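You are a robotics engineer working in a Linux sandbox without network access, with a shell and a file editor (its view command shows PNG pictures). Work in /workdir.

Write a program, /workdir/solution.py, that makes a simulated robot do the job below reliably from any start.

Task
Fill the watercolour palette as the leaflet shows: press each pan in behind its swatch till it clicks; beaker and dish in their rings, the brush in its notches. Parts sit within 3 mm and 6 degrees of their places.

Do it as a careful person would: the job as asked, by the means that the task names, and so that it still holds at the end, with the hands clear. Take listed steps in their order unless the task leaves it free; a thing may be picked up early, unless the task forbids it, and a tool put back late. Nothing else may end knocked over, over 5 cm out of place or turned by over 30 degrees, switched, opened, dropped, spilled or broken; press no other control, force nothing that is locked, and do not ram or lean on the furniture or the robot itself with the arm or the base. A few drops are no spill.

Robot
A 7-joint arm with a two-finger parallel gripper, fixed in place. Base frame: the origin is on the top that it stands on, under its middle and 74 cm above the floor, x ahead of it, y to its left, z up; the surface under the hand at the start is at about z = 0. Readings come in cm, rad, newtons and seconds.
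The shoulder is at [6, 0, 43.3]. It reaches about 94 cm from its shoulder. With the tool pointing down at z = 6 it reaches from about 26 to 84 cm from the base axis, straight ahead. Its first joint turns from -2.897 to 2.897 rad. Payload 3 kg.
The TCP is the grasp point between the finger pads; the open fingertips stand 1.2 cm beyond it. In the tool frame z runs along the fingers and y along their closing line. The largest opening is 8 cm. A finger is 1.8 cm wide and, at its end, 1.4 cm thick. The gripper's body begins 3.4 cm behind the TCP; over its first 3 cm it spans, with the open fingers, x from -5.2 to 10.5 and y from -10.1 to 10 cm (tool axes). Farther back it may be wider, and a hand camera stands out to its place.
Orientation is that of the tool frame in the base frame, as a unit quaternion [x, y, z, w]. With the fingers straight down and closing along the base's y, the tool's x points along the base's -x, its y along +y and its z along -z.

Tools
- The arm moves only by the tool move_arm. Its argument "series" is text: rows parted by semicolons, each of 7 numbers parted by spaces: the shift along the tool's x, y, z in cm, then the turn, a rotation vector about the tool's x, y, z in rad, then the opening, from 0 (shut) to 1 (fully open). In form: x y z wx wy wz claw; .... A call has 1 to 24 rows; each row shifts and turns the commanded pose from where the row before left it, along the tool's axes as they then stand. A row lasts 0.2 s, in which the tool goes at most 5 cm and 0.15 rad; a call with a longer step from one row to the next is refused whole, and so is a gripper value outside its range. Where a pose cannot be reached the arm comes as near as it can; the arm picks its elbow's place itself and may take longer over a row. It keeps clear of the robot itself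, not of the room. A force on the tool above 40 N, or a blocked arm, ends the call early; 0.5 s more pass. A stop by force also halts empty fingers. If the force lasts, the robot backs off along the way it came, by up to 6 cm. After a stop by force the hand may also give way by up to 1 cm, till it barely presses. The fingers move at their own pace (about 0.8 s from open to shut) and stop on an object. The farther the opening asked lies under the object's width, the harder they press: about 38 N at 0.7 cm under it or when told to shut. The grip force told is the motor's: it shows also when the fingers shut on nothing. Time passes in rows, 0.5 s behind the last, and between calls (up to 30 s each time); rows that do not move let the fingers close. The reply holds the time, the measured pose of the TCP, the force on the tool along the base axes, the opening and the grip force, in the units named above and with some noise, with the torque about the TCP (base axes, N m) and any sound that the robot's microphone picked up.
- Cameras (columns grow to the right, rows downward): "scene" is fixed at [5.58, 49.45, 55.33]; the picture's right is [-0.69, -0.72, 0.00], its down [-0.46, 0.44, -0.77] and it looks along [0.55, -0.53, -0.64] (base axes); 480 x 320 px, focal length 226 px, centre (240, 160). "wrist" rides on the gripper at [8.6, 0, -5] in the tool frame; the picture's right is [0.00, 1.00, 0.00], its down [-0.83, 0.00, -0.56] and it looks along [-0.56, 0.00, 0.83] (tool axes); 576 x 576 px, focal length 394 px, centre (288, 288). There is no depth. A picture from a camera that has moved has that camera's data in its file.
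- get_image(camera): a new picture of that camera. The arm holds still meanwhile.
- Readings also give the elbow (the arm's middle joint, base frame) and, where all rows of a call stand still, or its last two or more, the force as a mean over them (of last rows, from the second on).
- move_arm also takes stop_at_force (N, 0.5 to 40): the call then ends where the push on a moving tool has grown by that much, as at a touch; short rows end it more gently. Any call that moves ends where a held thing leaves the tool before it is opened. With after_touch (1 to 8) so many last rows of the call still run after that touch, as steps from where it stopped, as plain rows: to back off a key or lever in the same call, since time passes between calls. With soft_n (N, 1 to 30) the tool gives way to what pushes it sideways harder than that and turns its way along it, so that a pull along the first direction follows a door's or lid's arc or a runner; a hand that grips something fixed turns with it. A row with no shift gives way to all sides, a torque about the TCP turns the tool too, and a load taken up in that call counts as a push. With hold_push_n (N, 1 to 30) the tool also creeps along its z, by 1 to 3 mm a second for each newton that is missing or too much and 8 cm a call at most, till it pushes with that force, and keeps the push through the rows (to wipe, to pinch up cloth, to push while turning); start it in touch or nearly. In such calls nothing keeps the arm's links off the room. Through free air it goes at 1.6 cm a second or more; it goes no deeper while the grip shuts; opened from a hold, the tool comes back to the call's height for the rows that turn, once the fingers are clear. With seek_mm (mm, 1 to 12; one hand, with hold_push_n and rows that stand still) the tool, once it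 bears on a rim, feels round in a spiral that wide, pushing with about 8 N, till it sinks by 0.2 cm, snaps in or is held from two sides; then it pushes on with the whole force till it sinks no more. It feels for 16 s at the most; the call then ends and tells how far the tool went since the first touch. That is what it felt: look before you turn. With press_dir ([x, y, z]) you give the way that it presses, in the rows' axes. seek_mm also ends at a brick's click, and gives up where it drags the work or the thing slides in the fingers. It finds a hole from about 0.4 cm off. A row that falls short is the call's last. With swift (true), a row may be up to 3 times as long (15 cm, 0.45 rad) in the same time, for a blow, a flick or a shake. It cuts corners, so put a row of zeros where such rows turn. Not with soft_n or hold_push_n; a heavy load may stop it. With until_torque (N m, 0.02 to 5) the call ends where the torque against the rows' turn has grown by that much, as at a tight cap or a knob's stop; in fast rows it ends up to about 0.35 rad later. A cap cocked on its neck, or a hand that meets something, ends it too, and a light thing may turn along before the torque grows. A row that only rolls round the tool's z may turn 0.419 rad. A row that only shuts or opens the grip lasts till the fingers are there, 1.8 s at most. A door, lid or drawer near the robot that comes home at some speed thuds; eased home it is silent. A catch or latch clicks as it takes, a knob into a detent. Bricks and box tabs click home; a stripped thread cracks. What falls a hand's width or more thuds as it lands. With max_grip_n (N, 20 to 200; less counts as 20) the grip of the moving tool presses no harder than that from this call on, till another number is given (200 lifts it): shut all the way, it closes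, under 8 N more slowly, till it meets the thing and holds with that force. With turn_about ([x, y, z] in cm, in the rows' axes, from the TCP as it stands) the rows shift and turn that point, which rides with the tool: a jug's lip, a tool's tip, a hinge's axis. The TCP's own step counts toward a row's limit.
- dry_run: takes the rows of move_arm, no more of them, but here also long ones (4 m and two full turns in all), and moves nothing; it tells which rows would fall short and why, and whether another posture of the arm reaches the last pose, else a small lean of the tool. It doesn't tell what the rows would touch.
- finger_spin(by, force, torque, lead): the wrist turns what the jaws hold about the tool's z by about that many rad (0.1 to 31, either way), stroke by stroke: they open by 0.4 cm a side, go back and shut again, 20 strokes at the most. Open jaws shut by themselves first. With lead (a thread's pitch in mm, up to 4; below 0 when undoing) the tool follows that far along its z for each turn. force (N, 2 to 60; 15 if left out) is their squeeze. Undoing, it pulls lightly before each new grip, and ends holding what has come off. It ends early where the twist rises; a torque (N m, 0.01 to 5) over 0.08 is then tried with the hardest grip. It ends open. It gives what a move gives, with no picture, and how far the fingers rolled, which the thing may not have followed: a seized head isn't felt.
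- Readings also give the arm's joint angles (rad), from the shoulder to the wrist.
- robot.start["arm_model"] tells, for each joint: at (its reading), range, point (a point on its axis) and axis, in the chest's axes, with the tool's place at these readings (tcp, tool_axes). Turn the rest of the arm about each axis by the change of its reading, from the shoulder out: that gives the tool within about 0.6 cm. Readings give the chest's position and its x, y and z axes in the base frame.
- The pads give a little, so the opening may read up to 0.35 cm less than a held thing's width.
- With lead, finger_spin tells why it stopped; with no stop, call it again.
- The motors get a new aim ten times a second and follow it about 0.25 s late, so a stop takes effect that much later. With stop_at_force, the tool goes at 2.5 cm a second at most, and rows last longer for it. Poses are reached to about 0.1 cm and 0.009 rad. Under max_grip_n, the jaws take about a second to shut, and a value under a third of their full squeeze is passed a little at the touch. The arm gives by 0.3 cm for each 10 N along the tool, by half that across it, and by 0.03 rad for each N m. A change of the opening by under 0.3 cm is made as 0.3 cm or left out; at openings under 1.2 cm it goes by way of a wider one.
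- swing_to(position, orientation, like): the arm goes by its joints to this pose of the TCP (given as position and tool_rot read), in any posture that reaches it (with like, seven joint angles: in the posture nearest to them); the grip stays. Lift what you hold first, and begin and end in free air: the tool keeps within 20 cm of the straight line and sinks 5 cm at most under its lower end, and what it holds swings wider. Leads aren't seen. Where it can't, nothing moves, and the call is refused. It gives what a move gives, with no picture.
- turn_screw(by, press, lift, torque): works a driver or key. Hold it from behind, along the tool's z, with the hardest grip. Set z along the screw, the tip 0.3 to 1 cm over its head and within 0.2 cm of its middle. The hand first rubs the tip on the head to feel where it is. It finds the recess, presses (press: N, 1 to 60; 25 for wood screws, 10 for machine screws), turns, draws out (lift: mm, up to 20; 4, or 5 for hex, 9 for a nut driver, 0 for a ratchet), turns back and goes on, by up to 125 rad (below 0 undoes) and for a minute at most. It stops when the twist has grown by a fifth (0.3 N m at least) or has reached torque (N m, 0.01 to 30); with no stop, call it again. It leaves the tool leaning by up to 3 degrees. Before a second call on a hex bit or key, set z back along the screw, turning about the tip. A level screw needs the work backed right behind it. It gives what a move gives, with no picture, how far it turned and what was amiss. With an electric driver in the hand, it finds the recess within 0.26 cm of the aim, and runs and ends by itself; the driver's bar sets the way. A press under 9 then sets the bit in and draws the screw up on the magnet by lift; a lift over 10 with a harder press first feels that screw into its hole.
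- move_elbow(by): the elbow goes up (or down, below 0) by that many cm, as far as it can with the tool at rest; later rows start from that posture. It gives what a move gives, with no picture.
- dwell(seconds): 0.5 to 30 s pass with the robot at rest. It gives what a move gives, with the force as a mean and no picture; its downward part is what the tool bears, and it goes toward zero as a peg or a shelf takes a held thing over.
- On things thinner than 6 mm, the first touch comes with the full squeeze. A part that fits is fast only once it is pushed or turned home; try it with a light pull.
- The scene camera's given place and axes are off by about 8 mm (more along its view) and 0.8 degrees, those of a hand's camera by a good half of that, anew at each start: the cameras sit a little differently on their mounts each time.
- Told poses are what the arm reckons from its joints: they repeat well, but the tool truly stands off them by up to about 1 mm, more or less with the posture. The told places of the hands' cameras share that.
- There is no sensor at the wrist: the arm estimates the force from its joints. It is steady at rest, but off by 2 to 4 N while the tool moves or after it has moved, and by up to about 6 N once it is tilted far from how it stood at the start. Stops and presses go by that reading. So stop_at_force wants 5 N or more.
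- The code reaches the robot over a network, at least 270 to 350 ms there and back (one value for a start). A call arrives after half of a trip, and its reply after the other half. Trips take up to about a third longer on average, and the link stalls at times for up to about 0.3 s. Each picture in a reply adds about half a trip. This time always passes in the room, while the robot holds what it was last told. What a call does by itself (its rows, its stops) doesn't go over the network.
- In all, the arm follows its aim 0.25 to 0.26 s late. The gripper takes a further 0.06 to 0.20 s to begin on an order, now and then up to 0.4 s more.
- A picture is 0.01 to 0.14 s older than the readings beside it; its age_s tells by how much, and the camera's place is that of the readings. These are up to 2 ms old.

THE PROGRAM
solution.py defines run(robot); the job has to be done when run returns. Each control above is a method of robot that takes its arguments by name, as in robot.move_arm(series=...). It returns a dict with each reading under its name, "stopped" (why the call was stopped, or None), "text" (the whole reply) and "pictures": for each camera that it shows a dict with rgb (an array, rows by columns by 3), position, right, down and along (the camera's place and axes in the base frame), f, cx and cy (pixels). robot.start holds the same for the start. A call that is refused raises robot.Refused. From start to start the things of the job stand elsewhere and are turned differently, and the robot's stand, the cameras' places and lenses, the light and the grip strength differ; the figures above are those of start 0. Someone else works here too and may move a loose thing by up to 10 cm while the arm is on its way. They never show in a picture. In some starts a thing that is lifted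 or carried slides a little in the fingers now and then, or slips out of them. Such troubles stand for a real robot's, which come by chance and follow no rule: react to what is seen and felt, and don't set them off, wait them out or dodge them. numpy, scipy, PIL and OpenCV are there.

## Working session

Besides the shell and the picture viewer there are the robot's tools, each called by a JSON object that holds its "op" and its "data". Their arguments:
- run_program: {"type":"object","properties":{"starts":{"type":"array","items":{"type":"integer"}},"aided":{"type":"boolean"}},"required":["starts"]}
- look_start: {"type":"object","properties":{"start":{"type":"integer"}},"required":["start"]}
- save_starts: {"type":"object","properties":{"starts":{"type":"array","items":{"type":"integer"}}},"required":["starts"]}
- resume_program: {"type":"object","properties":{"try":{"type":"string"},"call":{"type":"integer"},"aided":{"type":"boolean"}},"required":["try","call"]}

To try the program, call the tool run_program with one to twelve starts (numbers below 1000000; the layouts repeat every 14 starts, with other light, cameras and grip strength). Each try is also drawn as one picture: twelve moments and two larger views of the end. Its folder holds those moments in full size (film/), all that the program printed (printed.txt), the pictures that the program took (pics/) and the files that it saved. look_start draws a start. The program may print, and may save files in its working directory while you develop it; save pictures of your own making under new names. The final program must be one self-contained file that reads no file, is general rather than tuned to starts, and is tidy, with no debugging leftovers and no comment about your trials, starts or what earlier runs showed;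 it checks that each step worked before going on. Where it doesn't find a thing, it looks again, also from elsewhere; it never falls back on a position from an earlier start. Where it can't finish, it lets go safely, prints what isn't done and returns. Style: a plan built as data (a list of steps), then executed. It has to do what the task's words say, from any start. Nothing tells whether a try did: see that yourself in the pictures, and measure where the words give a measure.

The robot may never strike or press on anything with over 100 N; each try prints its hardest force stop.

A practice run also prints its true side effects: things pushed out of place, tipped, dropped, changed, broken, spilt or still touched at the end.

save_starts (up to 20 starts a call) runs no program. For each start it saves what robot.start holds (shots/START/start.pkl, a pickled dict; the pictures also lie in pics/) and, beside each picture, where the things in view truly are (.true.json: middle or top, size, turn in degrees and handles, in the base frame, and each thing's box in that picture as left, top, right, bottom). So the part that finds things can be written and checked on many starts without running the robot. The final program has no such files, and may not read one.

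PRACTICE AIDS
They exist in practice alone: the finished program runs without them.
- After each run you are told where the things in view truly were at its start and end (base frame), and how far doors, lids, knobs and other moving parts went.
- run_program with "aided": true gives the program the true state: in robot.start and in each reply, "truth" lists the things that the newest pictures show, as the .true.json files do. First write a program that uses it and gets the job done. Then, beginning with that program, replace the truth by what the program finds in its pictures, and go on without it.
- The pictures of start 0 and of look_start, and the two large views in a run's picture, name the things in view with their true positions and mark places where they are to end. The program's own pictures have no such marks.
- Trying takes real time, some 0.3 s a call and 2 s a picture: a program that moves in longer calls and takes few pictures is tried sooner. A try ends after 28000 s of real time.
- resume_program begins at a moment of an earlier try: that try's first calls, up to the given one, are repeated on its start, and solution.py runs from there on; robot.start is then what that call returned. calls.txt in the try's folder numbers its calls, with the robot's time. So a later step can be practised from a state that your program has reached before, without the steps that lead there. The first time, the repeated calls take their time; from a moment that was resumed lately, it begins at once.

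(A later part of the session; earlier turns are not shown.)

{"op": "run_program", "data": {"starts": [0], "aided": true}}

```text
start 0: the program ran to its end; ended at 28 s after 25 calls; force stops 0; side effects: none; picture: runs/003_start0/film.png
truly, at the start (base frame, cm): water beaker middle [46.3, -27.5, 2.6], turned -5.0 degrees; porcelain dish middle [46.8, -13.0, 1.0], turned -144.0 degrees; mop brush middle [76.5, 25.5, 1.9], turned -140.0 degrees; yellow paint pan middle [42.8, -6.3, 0.7], turned -108.0 degrees; orange paint pan middle [54.6, 34.0, 0.7], turned -111.0 degrees; red paint pan middle [28.9, -11.6, 0.7], turned -131.0 degrees; pink paint pan middle [66.6, 26.3, 0.7], turned -76.0 degrees; purple paint pan middle [27.3, 6.2, 0.7], turned -135.0 degrees; blue paint pan middle [48.0, 26.4, 0.7], turned -146.0 degrees; teal paint pan middle [72.3, 34.2, 0.7], turned 139.0 degrees; green paint pan middle [34.9, -5.9, 0.7], turned -154.0 degrees; brown paint pan middle [61.4, 38.1, 0.7], turned -165.0 degrees; black paint pan middle [36.9, -12.5, 0.7], turned 50.0 degrees; grey paint pan middle [28.7, 17.3, 0.7], turned -131.0 degrees; white paint pan middle [61.8, 29.7, 0.7], turned -129.0 degrees; palette board middle [53.0, 10.6, 1.8], turned -135.0 degrees
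truly, at the end (base frame, cm): water beaker middle [46.3, -27.5, 2.6], turned -5.0 degrees; porcelain dish middle [46.8, -13.0, 1.0], turned -144.0 degrees; mop brush middle [76.5, 25.5, 1.9], turned -140.0 degrees; yellow paint pan middle [42.8, -6.3, 0.7], turned -108.0 degrees; orange paint pan middle [54.6, 34.0, 0.7], turned -111.0 degrees; red paint pan middle [28.9, -11.6, 0.7], turned -131.0 degrees; pink paint pan middle [66.6, 26.3, 0.7], turned -76.0 degrees; purple paint pan middle [27.3, 6.2, 0.7], turned -135.0 degrees; blue paint pan middle [48.0, 26.4, 0.7], turned -146.0 degrees; teal paint pan middle [72.3, 34.2, 0.7], turned 139.0 degrees; green paint pan middle [34.9, -5.9, 0.7], turned -154.0 degrees; brown paint pan middle [61.4, 38.1, 0.7], turned -165.0 degrees; black paint pan middle [36.9, -12.5, 0.7], turned 50.0 degrees; grey paint pan middle [28.7, 17.3, 0.7], turned -131.0 degrees; white paint pan middle [61.8, 29.7, 0.7], turned -129.0 degrees; palette board middle [53.0, 10.6, 1.8], turned -135.0 degrees
_force: [-0.7, 0.2, 1.0] | torque: [0.01, -0.26, -0.04] | grip_width: 8.0 | grip_force: 0.2 | joint angles: [-0.321, 0.269, 0.037, 2.855, -0.3, 0.012, 0.798] | elbow: [21.6, -4.89, 71.6] | joints allow a turn about the tool's z of: [2.269, -5.236] | chest position: [0.0, -0.0, 43.29] | chest axes: [[1.0, -0.0001, 0.0], [0.0001, 1.0, 0.0], [0.0, 0.0, 1.0]]
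pic b5 1.88 {'stopped': None, 'text': 'taken', 'taken': ''}
move 1.04 s [] t: 23.7 | position: [39.2, -6.77, 12.7] | tool_rot: [0.384, 0.923, 0.002, 0.002] | wrist_force: [-0.8, 0.8, 0.7] | mean force: [-0.8, 0.53, 0.82] | torque: [-0.08, -0.21, 0.0] | grip_width: 0.0 | grip_force: 29.6 | joint angles: [-0.314, 0.269, 0.033, 2.855, -0.297, 0.016, 0.805] | elbow: [21.61, -4.8, 71.61] | joints allow a turn about the tool's z of: [2.269, -5.236] | chest position: [0.0, -0.0, 43.29] | chest axes: [[1.0, 0.0, 0.0], [0.0, 1.0, 0.0], [0.0, 0.0, 1.0]]
move 0.8 s [] t: 24.7 | position: [39.2, -6.77, 12.7] | tool_rot: [0.384, 0.923, 0.002, 0.002] | wrist_force: [-0.8, 0.8, 0.6] | mean force: [-0.88, 0.7, 0.6] | torque: [-0.08, -0.21, 0.0] | grip_width: 0.0 | grip_force: 29.8 | joint angles: [-0.314, 0.269, 0.033, 2.855, -0.297, 0.016, 0.805] | elbow: [21.61, -4.8, 71.61] | joints allow a turn about the tool's z of: [2.269, -5.236] | chest position: [0.0, -0.0, 43.29] | chest axes: [[1.0, 0.0, 0.0], [0.0, 1.0, 0.0], [0.0, 0.0, 1.0]]
pic shut 1.43 {'stopped': None, 'text': 'taken', 'taken': ''}
move 0.96 s [] t: 26.7 | position: [39.2, -6.77, 12.69] | tool_rot: [0.384, 0.923, 0.002, 0.002] | wrist_force: [-0.9, 0.5, 0.6] | mean force: [-0.86, 0.72, 0.6] | torque: [-0.05, -0.23, 0.0] | grip_width: 3.2 | grip_force: 0.0 | joint angles: [-0.314, 0.269, 0.033, 2.855, -0.297, 0.014, 0.805] | elbow: [21.61, -4.8, 71.61] | joints allow a turn about the tool's z of: [2.269, -5.236] | chest position: [0.0, -0.0, 43.29] | chest axes: [[1.0, 0.0, 0.0], [0.0, 1.0, 0.0], [0.0, 0.0, 1.0]]
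move 1.06 s [] t: 27.8 | position: [39.2, -6.77, 12.69] | tool_rot: [0.384, 0.923, 0.002, 0.002] | wrist_force: [-0.8, 0.8, 0.7] | mean force: [-0.83, 0.72, 0.59] | torque: [-0.08, -0.21, 0.0] | grip_width: 3.2 | grip_force: 0.1 | joint angles: [-0.314, 0.269, 0.033, 2.855, -0.297, 0.014, 0.805] | elbow: [21.61, -4.8, 71.61] | joints allow a turn about the tool's z of: [2.269, -5.236] | chest position: [0.0, -0.0, 43.29] | chest axes: [[1.0, 0.0, 0.0], [0.0, 1.0, 0.0], [0.0, 0.0, 1.0]]
pic w32 1.07 {'stopped': None, 'text': 'taken', 'taken': ''}
```

```bash
cd /workdir; ls runs/003_start0 runs/003_start0/pics; cat runs/003_start0/calls.txt | cut -c1-150; head -c 3500 runs/003_start0/printed.txt
```

```text
runs/003_start0:
b1.pkl
b2.pkl
b3.pkl
b4.pkl
b5.pkl
calls.txt
film
film.png
leaf0.pkl
leaf1.pkl
leaf2.pkl
pics
printed.txt
s.pkl
shut.pkl
solution.py
top.pkl
w32.pkl

runs/003_start0/pics:
000_scene.json
000_scene.png
000_wrist.json
000_wrist.png
002_wrist.json
002_wrist.png
004_wrist.json
004_wrist.png
007_wrist.json
007_wrist.png
009_wrist.json
009_wrist.png
011_wrist.json
011_wrist.png
014_wrist.json
014_wrist.png
016_wrist.json
016_wrist.png
017_scene.json
017_scene.png
019_wrist.json
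019_wrist.png
022_wrist.json
022_wrist.png
025_wrist.json
025_wrist.png
029_wrist.json
029_wrist.png
1 1.9 s move_arm
2 2.2 s get_image
3 4.2 s move_arm
4 4.6 s get_image
5 6.4 s move_arm
6 6.8 s get_image
7 8.6 s move_arm
8 8.9 s get_image
9 10.6 s move_arm
10 10.9 s get_image
11 12.6 s move_arm
12 12.9 s get_image
13 14.5 s move_arm
14 14.9 s get_image
15 15.4 s get_image
16 17.6 s move_arm
17 18.0 s get_image
18 21.3 s move_arm
19 21.7 s get_image
20 23.7 s move_arm
21 24.7 s move_arm
22 25.1 s get_image
23 26.7 s move_arm
24 27.8 s move_arm
25 28.1 s get_image
/workdir/runs/003_start0 ['Refused', 'start']
move 1.04 s [] t: 1.9 | position: [49.38, 14.34, 22.73] | tool_rot: [0.378, 0.913, 0.055, -0.141] | wrist_force: [-2.2, -0.2, 1.2] | torque: [-0.07, -0.35, -0.02] | grip_width: 8.0 | grip_force: 0.1 | joint angles: [0.251, 0.175, 0.005, 2.423, 0.384, 0.745, 0.733] | elbow: [19.1, 3.4, 73.0] | joints allow a turn about the tool's z of: [1.396, -4.363] | chest position: [0.0, -0.0, 43.29] | chest axes: [[1.0, 0.0, 0.0], [0.0, 1.0, 0.0], [0.0, 0.0, 1.0]]
pic top 1.89 {'stopped': None, 'text': 'taken', 'taken': ''}
move 0.99 s [] t: 4.2 | position: [51.27, 12.22, 27.77] | tool_rot: [0.38, 0.913, -0.053, 0.14] | wrist_force: [-1.0, 1.6, -0.6] | torque: [-0.32, -0.36, -0.16] | grip_width: 8.0 | grip_force: 0.1 | joint angles: [0.356, -0.009, -0.068, 2.566, -0.569, 0.497, 1.567] | elbow: [13.68, 2.31, 75.0] | joints allow a turn about the tool's z of: [0.349, -5.061] | chest position: [0.0, -0.0, 43.29] | chest axes: [[1.0, 0.0, 0.0], [0.0, 1.0, 0.0], [0.0, 0.0, 1.0]]
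pic leaf0 1.35 {'stopped': None, 'text': 'taken', 'taken': ''}
move 0.95 s [] t: 6.4 | position: [52.82, -0.59, 21.87] | tool_rot: [0.378, 0.914, -0.057, 0.137] | wrist_force: [-1.0, 1.0, 0.3] | torque: [-0.15, -0.2, 0.05] | grip_width: 8.0 | grip_force: 0.0 | joint angles: [0.182, 0.154, -0.23, 2.585, -0.737, 0.246, 1.445] | elbow: [18.88, 0.5, 73.3] | joints allow a turn about the tool's z of: [1.92, -5.236] | chest position: [0.0, -0.0, 43.29] | chest axes: [[1.0, 0.0, 0.0], [0.0, 1.0, 0.0], [0.0, 0.0, 1.0]]
pic leaf1 1.49 {'stopped': None, 'text': 'taken', 'taken': ''}
move 0.88 s [] t: 8.6 | position: [62.64, 9.51, 21.58] | tool_rot: [0.38, 0.913, -0.061, 0.138] | wrist_force: [-1.9, 1.2, 1.8] | torque: [-0.27, -0.59, 0.06] | grip_width: 8.0 | grip_force: 0.0 | joint angles: [0.274, 0.379, -0.094, 2.22, -0.545, 0.435, 1.461] | elbow: [24.81, 4.5, 69.59] | joints allow a turn about the tool's z of: [1.745, -5.411] | chest position: [0.0, -0.0, 43.29] | chest axes: [[1.0, 0.0, 0.0], [0.0, 1.0, 0.0], [0.0, 0.0, 1.0]]
pic leaf2 1.06 {'stopped': None, 'text': 'taken', 'taken': ''}
move 0.85 s [] t: 10.6 | position: [55.57, 13.64, 11.07] | tool_rot: [0.382, 0.924, 0.002, 0.004] | wrist_force: [-2.4, 1.1, 1.3] | torque: [0.03, -0.54, 0.05] | grip_width: 8.0 | grip_force: 0.0 | joint angles: [0.091, 0.553, 0.141, 2.297, -0.26, 0.297, 1.243] | elbow: [29.29, 3.32, 65.9] | joints allow a turn about the tool's z of: [1.745, -5.411] | chest position: [0.0, -0.0, 43.29] | chest axes: [[1.0, 0.0, 0.0], [0.0, 1.0, 0.0], [0.0, 0.0, 1.0]]
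pic b1 1.23 {'stopped': None, 'text': 'taken', 'taken': ''}
move 0.89 s [] t: 12.6 | position: [47.12, 5.23, 11.0] | tool_rot: [0.382, 0.924, 0.0, -0.001] | wrist_force: [-0.3, 0.6, 1.6] | torque: [-0.17, -0.12, -0.07] | grip_width: 8.0 | grip_force: 0.1 | joint angles: [-0.033, 0.417, 0.094, 2.611, -0.295, 0.122, 1.129] | elbow: [26.3, 0.09, 68.91] | joints allow a turn about the tool's z of: [1.92, -5.411] | chest position: [0.0, -0.0, 43.29] | chest axes: [[1.0, 0.0, 0.0], [0.0, 1.0, 0.0], [0.0, 0.0, 1.0]]
pic b2 1.44 {'stopped': None, 'text': 'taken', 'taken': ''}
move 1.0 s [] t: 14.5 | position: [48.41, 15.16, 8.04] | tool_rot: [0.382, 0.924, -0.003, -0.002] | wrist_force: [-0.9, -1.7, -0.9] | torque: [0.07, -0.32, -0.05] | grip_width: 8.0 | grip_force: 0.1 | joint angles: [0.232, 0.553, 0.061, 2.464, -0.251, 0.136, 1.318] | elbow: [28.89, 5.89, 65.9] | joints allow a turn about the tool's z of: [1.745, -5
```

View /workdir/runs/003_start0/film.png

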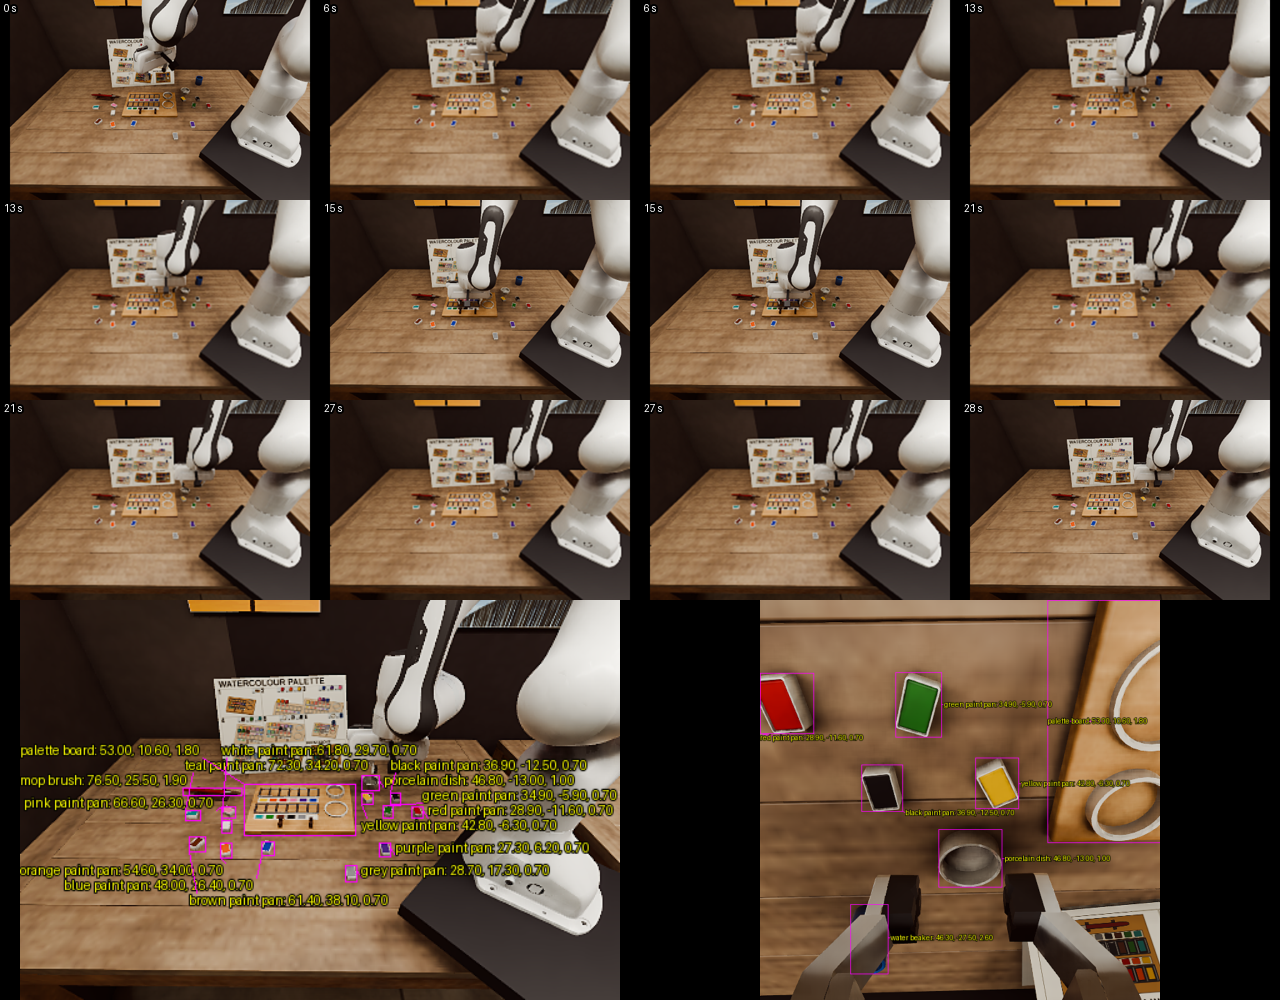

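```bash
cd /workdir; cat > dev/u.py <<'E'
import pickle, numpy as np, cv2, json
def L(path,cam='wrist'):
    return pickle.load(open(path,'rb'))['pictures'][cam]
def tile(ims,n,out,scale=1.0):
    ims=[cv2.resize(i,None,fx=scale,fy=scale,interpolation=cv2.INTER_CUBIC if scale>1 else cv2.INTER_AREA) for i in ims]
    h=max(i.shape[0] for i in ims); w=max(i.shape[1] for i in ims)
    ims=[np.pad(i,((0,h-i.shape[0]),(0,w-i.shape[1]),(0,0))) for i in ims]
    while len(ims)%n: ims.append(ims[0]*0)
    cv2.imwrite(out,np.vstack([np.hstack(ims[i:i+n]) for i in range(0,len(ims),n)])[:,:,::-1])
E
python3 -c "
import sys; sys.path.insert(0,'dev')
from u import *
r='runs/003_start0/'
tile([L(r+n+'.pkl')['rgb'][::-1,::-1] for n in ['leaf1','leaf2']],2,'tmp/a.png',1.7)
tile([L(r+n+'.pkl')['rgb'][::-1,::-1] for n in ['top','b1','b2','b3','b4','shut']],3,'tmp/b.png',1.1)
"
```

```text
(no output)
```

View /workdir/tmp/a.png

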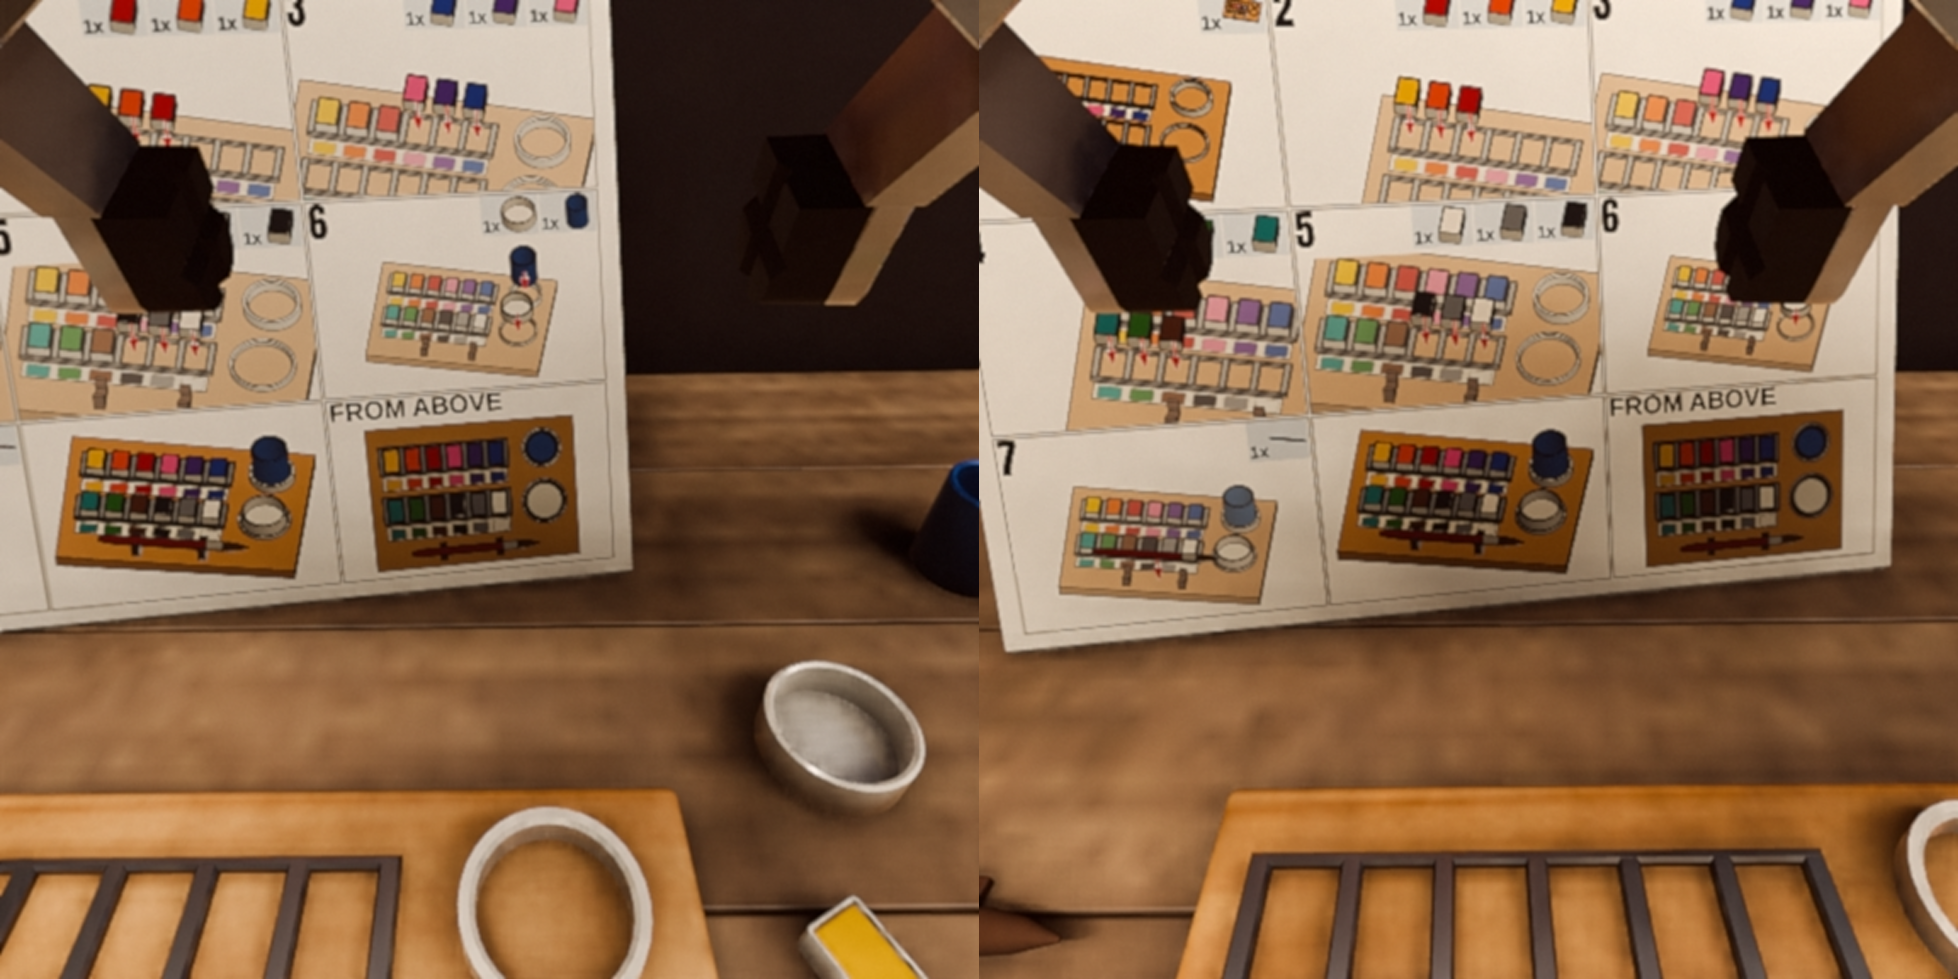

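View /workdir/tmp/b.png

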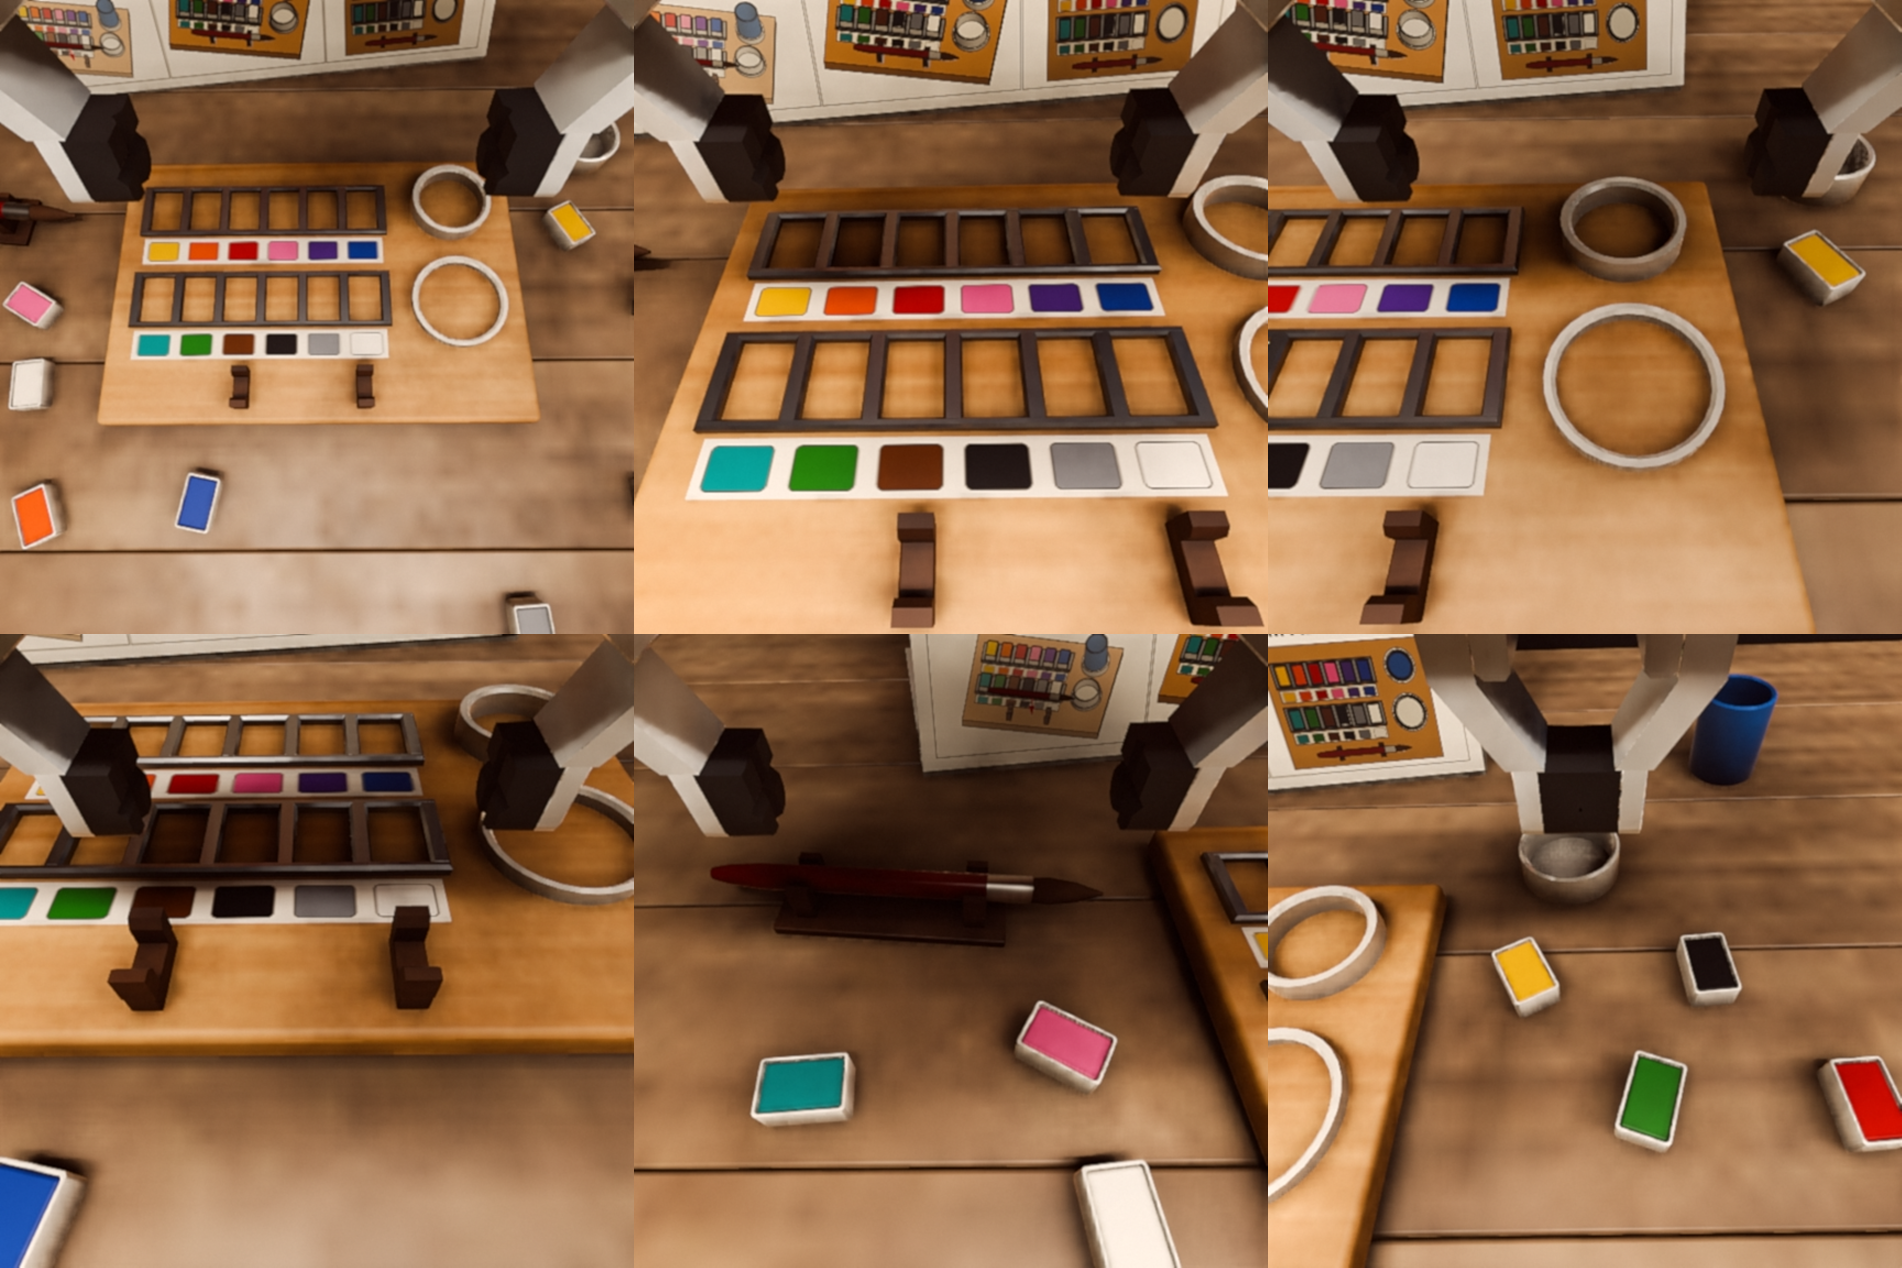

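```bash
cd /workdir; cat > dev/base1.py <<'E'
import numpy as np, cv2, pickle, time, os, json
from scipy.spatial.transform import Rotation as Rot
SH=np.array([6.,0,0])
def heading(psi, pitch=0.0, roll=0.0):
    R0=np.array([[-1,0,0],[0,1,0],[0,0,-1.]])
    return Rot.from_euler('z',psi).as_matrix()@Rot.from_euler('y',-pitch).as_matrix()@Rot.from_euler('x',roll).as_matrix()@R0
def wrap(a): return (a+np.pi)%(2*np.pi)-np.pi
def cyl(p):
    d=p-SH; return np.array([np.hypot(d[0],d[1]),np.arctan2(d[1],d[0]),p[2]])
def uncyl(c): return SH+np.array([c[0]*np.cos(c[1]),c[0]*np.sin(c[1]),c[2]])
def angles(p,R):
    M=R@np.array([[-1,0,0],[0,1,0],[0,0,-1.]])
    psi,mp,roll=Rot.from_matrix(M).as_euler('ZYX')
    az=cyl(p)[1]
    return np.array([wrap(psi-az-np.pi/4)+np.pi/4,-mp,roll])
class Arm:
    def __init__(s,robot):
        s.r=robot; s.last=robot.start; s.claw=1.0; s.n=0; s.log=[]; s.T={}; s.verbose=False
        s.note(robot.start)
    def note(s,r):
        for t in r.get('truth',[]) or []: s.T[t['name']]=t
    @property
    def p(s): return np.array(s.last['position'],float)
    @property
    def R(s): return Rot.from_quat(s.last['tool_rot']).as_matrix()
    def rows(s,way,claw=None,step=4.5):
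        if claw is not None: s.claw=claw
        p,R=s.p,s.R; out=[]
        for p1,R1 in way:
            p1=np.array(p1,float)
            a0=np.r_[cyl(p),angles(p,R)]; a1=np.r_[cyl(p1),angles(p1,R1)]
            n=1
            while True:
                P=[a0+(a1-a0)*k/n for k in range(n+1)]
                P=[(uncyl(a[:3]),heading(a[1]+a[3],a[4],a[5])) for a in P]
                rr=[np.r_[A[1].T@(B[0]-A[0]),Rot.from_matrix(A[1].T@B[1]).as_rotvec(),s.claw] for A,B in zip(P,P[1:])]
                if max(np.linalg.norm(r[:3]) for r in rr)<=step and max(np.linalg.norm(r[3:6]) for r in rr)<=0.145 and abs(a1[3]-a0[3])/n<1: break
                n+=1
            out+=rr; p,R=p1,R1
        return out
    def txt(s,rows): return ';'.join(' '.join(f'{v:.4f}' for v in r) for r in rows)
    def send(s,rows,**k):
        for i in range(0,len(rows),24):
            s.last=s.r.move_arm(series=s.txt(rows[i:i+24]),**k)
            if s.verbose or s.last['stopped']: print('move',s.last['text'].split('chest')[0].replace('\n',' | '))
            if s.last['stopped']: break
        return s.last
    def go(s,p,R,claw=None,step=4.5,**k):
        r=s.send(s.rows([(p,R)],claw,step),**k)
        e=np.linalg.norm(s.p-p)
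        if e>0.3: print('off by',round(e,2),np.round(p,1))
        return r
    def pic(s,name,cam='wrist'):
        r=s.r.get_image(camera=cam); s.note(r)
        p=dict(r['pictures'][cam]); p['jpg']=cv2.imencode('.png',p.pop('rgb'))[1]
        s.log.append(dict(name=name,pic=p,reading={k:v for k,v in s.last.items() if k not in('pictures','truth')},truth=r.get('truth')))
        return r
    def save(s):
        pickle.dump(dict(log=s.log,T=s.T,start={k:v for k,v in s.r.start.items()}),open('log.pkl','wb'))
E
cat dev/base1.py > solution.py; cat >> solution.py <<'E'
def run(robot):
    a=Arm(robot)
    c=cyl(a.p); 
    a.go(uncyl([c[0],c[1],38]),a.R)
    az0=c[1]
    order=np.radians([-75,-37,0,37,75]); 
    if az0>0: order=order[::-1]
    for az in order:
        a.go(uncyl([42,az,42]),heading(az,-0.2)); a.pic('sweep')
    b=a.T['palette board']; c=np.array(b['centre']); c[2]=0; yaw=np.radians(b['yaw'])
    ex=np.array([np.cos(yaw),np.sin(yaw),0]); ey=np.array([-np.sin(yaw),np.cos(yaw),0]); ez=np.array([0,0,1.])
    B=lambda x,y,z: c+x*ex+y*ey+z*ez
    az=cyl(c)[1]
    for d in (-0.9,-0.45,0,0.45,0.9):
        a.go(uncyl([45,az+d,34]),heading(az+d,-0.2)); a.pic('mid')
    def look(t,psi,pitch,dist):
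        R=heading(psi,pitch); along=R@np.array([-0.5615,0,0.8275])
        return a.go(t-along*dist-R@np.array([8.6,0,-5]),R)
    t=B(-3.5,0,1.5)
    look(t,az,-0.2,36); a.pic('cal')
    look(t,az,0,22); a.pic('cal')
    look(t,az-1.1,-0.3,22); a.pic('cal')
    look(t,az+1.1,-0.3,22); a.pic('cal')
    look(t,az+2.2,-0.1,22); a.pic('cal')
    look(t,az,-0.45,22); a.pic('cal')
    a.pic('scene','scene')
    a.save()
E
```

```text
(no output)
```

{"op": "run_program", "data": {"starts": [0,2], "aided": true}}

```text
start 0: the program ran to its end; ended at 54 s after 34 calls; force stops 0; side effects: none; picture: runs/004_start0/film.png
truly, at the start (base frame, cm): water beaker middle [46.3, -27.5, 2.6], turned -5.0 degrees; porcelain dish middle [46.8, -13.0, 1.0], turned -144.0 degrees; mop brush middle [76.5, 25.5, 1.9], turned -140.0 degrees; yellow paint pan middle [42.8, -6.3, 0.7], turned -108.0 degrees; orange paint pan middle [54.6, 34.0, 0.7], turned -111.0 degrees; red paint pan middle [28.9, -11.6, 0.7], turned -131.0 degrees; pink paint pan middle [66.6, 26.3, 0.7], turned -76.0 degrees; purple paint pan middle [27.3, 6.2, 0.7], turned -135.0 degrees; blue paint pan middle [48.0, 26.4, 0.7], turned -146.0 degrees; teal paint pan middle [72.3, 34.2, 0.7], turned 139.0 degrees; green paint pan middle [34.9, -5.9, 0.7], turned -154.0 degrees; brown paint pan middle [61.4, 38.1, 0.7], turned -165.0 degrees; black paint pan middle [36.9, -12.5, 0.7], turned 50.0 degrees; grey paint pan middle [28.7, 17.3, 0.7], turned -131.0 degrees; white paint pan middle [61.8, 29.7, 0.7], turned -129.0 degrees; palette board middle [53.0, 10.6, 1.8], turned -135.0 degrees
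truly, at the end (base frame, cm): water beaker middle [46.3, -27.5, 2.6], turned -5.0 degrees; porcelain dish middle [46.8, -13.0, 1.0], turned -144.0 degrees; mop brush middle [76.5, 25.5, 1.9], turned -140.0 degrees; yellow paint pan middle [42.8, -6.3, 0.7], turned -108.0 degrees; orange paint pan middle [54.6, 34.0, 0.7], turned -111.0 degrees; red paint pan middle [28.9, -11.6, 0.7], turned -131.0 degrees; pink paint pan middle [66.6, 26.3, 0.7], turned -76.0 degrees; purple paint pan middle [27.3, 6.2, 0.7], turned -135.0 degrees; blue paint pan middle [48.0, 26.4, 0.7], turned -146.0 degrees; teal paint pan middle [72.3, 34.2, 0.7], turned 139.0 degrees; green paint pan middle [34.9, -5.9, 0.7], turned -154.0 degrees; brown paint pan middle [61.4, 38.1, 0.7], turned -165.0 degrees; black paint pan middle [36.9, -12.5, 0.7], turned 50.0 degrees; grey paint pan middle [28.7, 17.3, 0.7], turned -131.0 degrees; white paint pan middle [61.8, 29.7, 0.7], turned -129.0 degrees; palette board middle [53.0, 10.6, 1.8], turned -135.0 degrees
off by 0.31 [ 39.5 -25.3  42. ]
off by 0.3 [ 49.8 -10.2  34. ]

start 2: the program ran to its end; ended at 59 s after 35 calls; force stops 0; side effects: none; picture: runs/004_start2/film.png
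truly, at the start (base frame, cm): water beaker middle [38.7, -67.4, 2.6], turned 114.0 degrees; porcelain dish middle [37.3, -56.8, 1.0], turned -56.0 degrees; mop brush middle [37.7, -4.2, 1.9], turned -88.0 degrees; yellow paint pan middle [27.9, -61.1, 0.7], turned -121.0 degrees; orange paint pan middle [32.0, -3.8, 0.7], turned -49.0 degrees; red paint pan middle [31.8, -70.5, 0.7], turned -87.0 degrees; pink paint pan middle [30.4, -15.6, 0.7], turned 162.0 degrees; purple paint pan middle [13.3, -59.5, 0.7], turned -120.0 degrees; blue paint pan middle [18.2, -14.1, 0.7], turned -96.0 degrees; teal paint pan middle [29.4, -9.6, 0.7], turned -49.0 degrees; green paint pan middle [28.6, -53.5, 0.7], turned -115.0 degrees; brown paint pan middle [9.6, -16.3, 0.7], turned -125.0 degrees; black paint pan middle [23.9, -71.0, 0.7], turned -74.0 degrees; grey paint pan middle [11.5, -44.8, 0.7], turned -81.0 degrees; white paint pan middle [25.6, -14.6, 0.7], turned -85.0 degrees; spare brush rest middle [37.7, -3.6, 1.2], turned -88.0 degrees
truly, at the end (base frame, cm): water beaker middle [38.7, -67.4, 2.6], turned 114.0 degrees; porcelain dish middle [37.3, -56.8, 1.0], turned -56.0 degrees; mop brush middle [37.7, -4.2, 1.9], turned -88.0 degrees; yellow paint pan middle [27.9, -61.1, 0.7], turned -121.0 degrees; orange paint pan middle [32.0, -3.8, 0.7], turned -49.0 degrees; red paint pan middle [31.8, -70.5, 0.7], turned -87.0 degrees; pink paint pan middle [30.4, -15.6, 0.7], turned 162.0 degrees; purple paint pan middle [13.3, -59.5, 0.7], turned -120.0 degrees; blue paint pan middle [18.2, -14.1, 0.7], turned -96.0 degrees; teal paint pan middle [29.4, -9.6, 0.7], turned -49.0 degrees; green paint pan middle [28.6, -53.5, 0.7], turned -115.0 degrees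; brown paint pan middle [9.6, -16.3, 0.7], turned -125.0 degrees; black paint pan middle [23.9, -71.0, 0.7], turned -74.0 degrees; grey paint pan middle [11.5, -44.8, 0.7], turned -81.0 degrees; white paint pan middle [25.6, -14.6, 0.7], turned -85.0 degrees; palette board middle [30.0, -35.0, 1.8], turned -90.0 degrees
move t: 16.4 | position: [36.81, 27.12, 41.97] | tool_rot: [-0.362, 0.927, -0.036, -0.09] | wrist_force: [-0.2, 0.7, 0.6] | torque: [0.1, 0.11, -0.01] | grip_width: 7.99 | grip_force: 0.0 | joint angles: [-0.311, -0.504, 0.939, 2.361, 0.368, 1.318, -0.354] | elbow: [-2.41, 9.69, 73.31] | joints allow a turn about the tool's z of: [2.094, -3.491] | the forearm leant on something, up to 29 N | 
off by 24.05 [16.9 40.6 42. ]
```

```bash
cd /workdir; ls runs/004_start2/film; cat runs/004_start2/calls.txt | head -14; python3 -c "
import sys; sys.path.insert(0,'dev')
from u import *
d=pickle.load(open('runs/004_start2/log.pkl','rb'))
for e in d['log']: print(e['name'],e['reading']['position'],e['reading'].get('joint angles'),e['reading'].get('elbow'))
print(d['log'][0]['reading'].keys())
tile([cv2.imdecode(e['pic']['jpg'],1) for e in d['log'][:6]],3,'tmp/a.png',0.9)
tile([pickle.load(open(f'shots/{s}/start.pkl','rb'))['pictures']['scene']['rgb'] for s in (3,5,7,10)],2,'tmp/b.png',1.8)
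"
```

```text
00_0s.png
01_5s.png
02_11s.png
03_16s.png
04_24s.png
05_29s.png
06_37s.png
07_42s.png
08_50s.png
09_58s.png
10_59s.png
11_59s.png
1 1.3 s move_arm
2 4.8 s move_arm
3 5.2 s get_image
4 7.8 s move_arm
5 8.2 s get_image
6 10.8 s move_arm
7 11.2 s get_image
8 13.7 s move_arm
9 14.1 s get_image
10 16.4 s move_arm
11 16.8 s get_image
12 23.5 s move_arm
13 25.0 s move_arm
14 25.4 s get_image
sweep [16.83, -40.58, 42.08] [-1.429, -0.255, 0.113, 2.342, 0.026, 1.253, -0.024] [6.9, 0.2, 75.89]
sweep [39.71, -25.28, 42.05] [-1.094, -0.274, 0.424, 2.335, 0.106, 1.262, -0.093] [8.42, 2.7, 75.79]
sweep [47.94, 0.02, 41.94] [-0.745, -0.342, 0.7, 2.346, 0.201, 1.264, -0.175] [6.19, 6.99, 75.2]
sweep [39.52, 25.28, 42.09] [-0.396, -0.464, 0.953, 2.332, 0.346, 1.312, -0.309] [-0.5, 9.99, 73.71]
sweep [36.81, 27.12, 41.97] [-0.311, -0.504, 0.939, 2.361, 0.368, 1.318, -0.354] [-2.41, 9.69, 73.31]
mid [-7.16, -43.03, 34.11] [-1.621, -0.066, -0.246, 2.358, -0.016, 1.047, 0.012] [3.69, -5.79, 75.38]
mid [12.66, -44.54, 34.0] [-1.358, -0.059, -0.065, 2.356, -0.003, 1.047, 0.0] [6.79, -6.3, 75.29]
mid [31.57, -37.11, 33.9] [-1.094, -0.059, 0.127, 2.358, 0.003, 1.042, -0.002] [9.81, -5.12, 75.28]
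mid [45.05, -22.43, 34.07] [-0.845, -0.063, 0.321, 2.354, 0.019, 1.051, -0.01] [11.79, -2.59, 75.3]
mid [50.9, -3.22, 34.07] [-0.586, -0.075, 0.511, 2.36, 0.044, 1.042, -0.04] [12.3, 0.7, 75.4]
cal [26.18, -26.06, 28.18] [-1.093, -0.297, 0.187, 2.787, 0.096, 0.85, -0.014] [6.69, 2.0, 75.88]
cal [27.89, -28.41, 14.75] [-1.044, 0.204, 0.082, 2.819, -0.213, 0.126, 0.211] [13.8, -12.12, 72.6]
cal [29.86, -31.83, 15.13] [-1.222, 0.272, 0.241, 2.599, 0.476, 0.461, 0.646] [13.42, -14.59, 71.62]
cal [30.26, -31.45, 15.23] [-1.091, 0.276, 0.195, 2.569, -0.621, 0.55, -0.463] [14.99, -13.77, 71.5]
cal [29.25, -33.76, 15.04] [-1.401, 0.297, 0.311, 2.641, -0.819, 0.218, -1.538] [11.29, -16.1, 71.2]
cal [31.31, -33.5, 15.04] [-1.11, 0.405, 0.173, 2.323, -0.073, 0.869, 0.099] [16.09, -17.19, 69.19]
scene [31.31, -33.5, 15.04] [-1.11, 0.405, 0.173, 2.323, -0.073, 0.869, 0.099] [16.09, -17.19, 69.19]
dict_keys(['stopped', 'text', 't', 'position', 'tool_rot', 'wrist_force', 'torque', 'grip_width', 'grip_force', 'joint angles', 'elbow', "joints allow a turn about the tool's z of", 'chest position', 'chest axes'])
```

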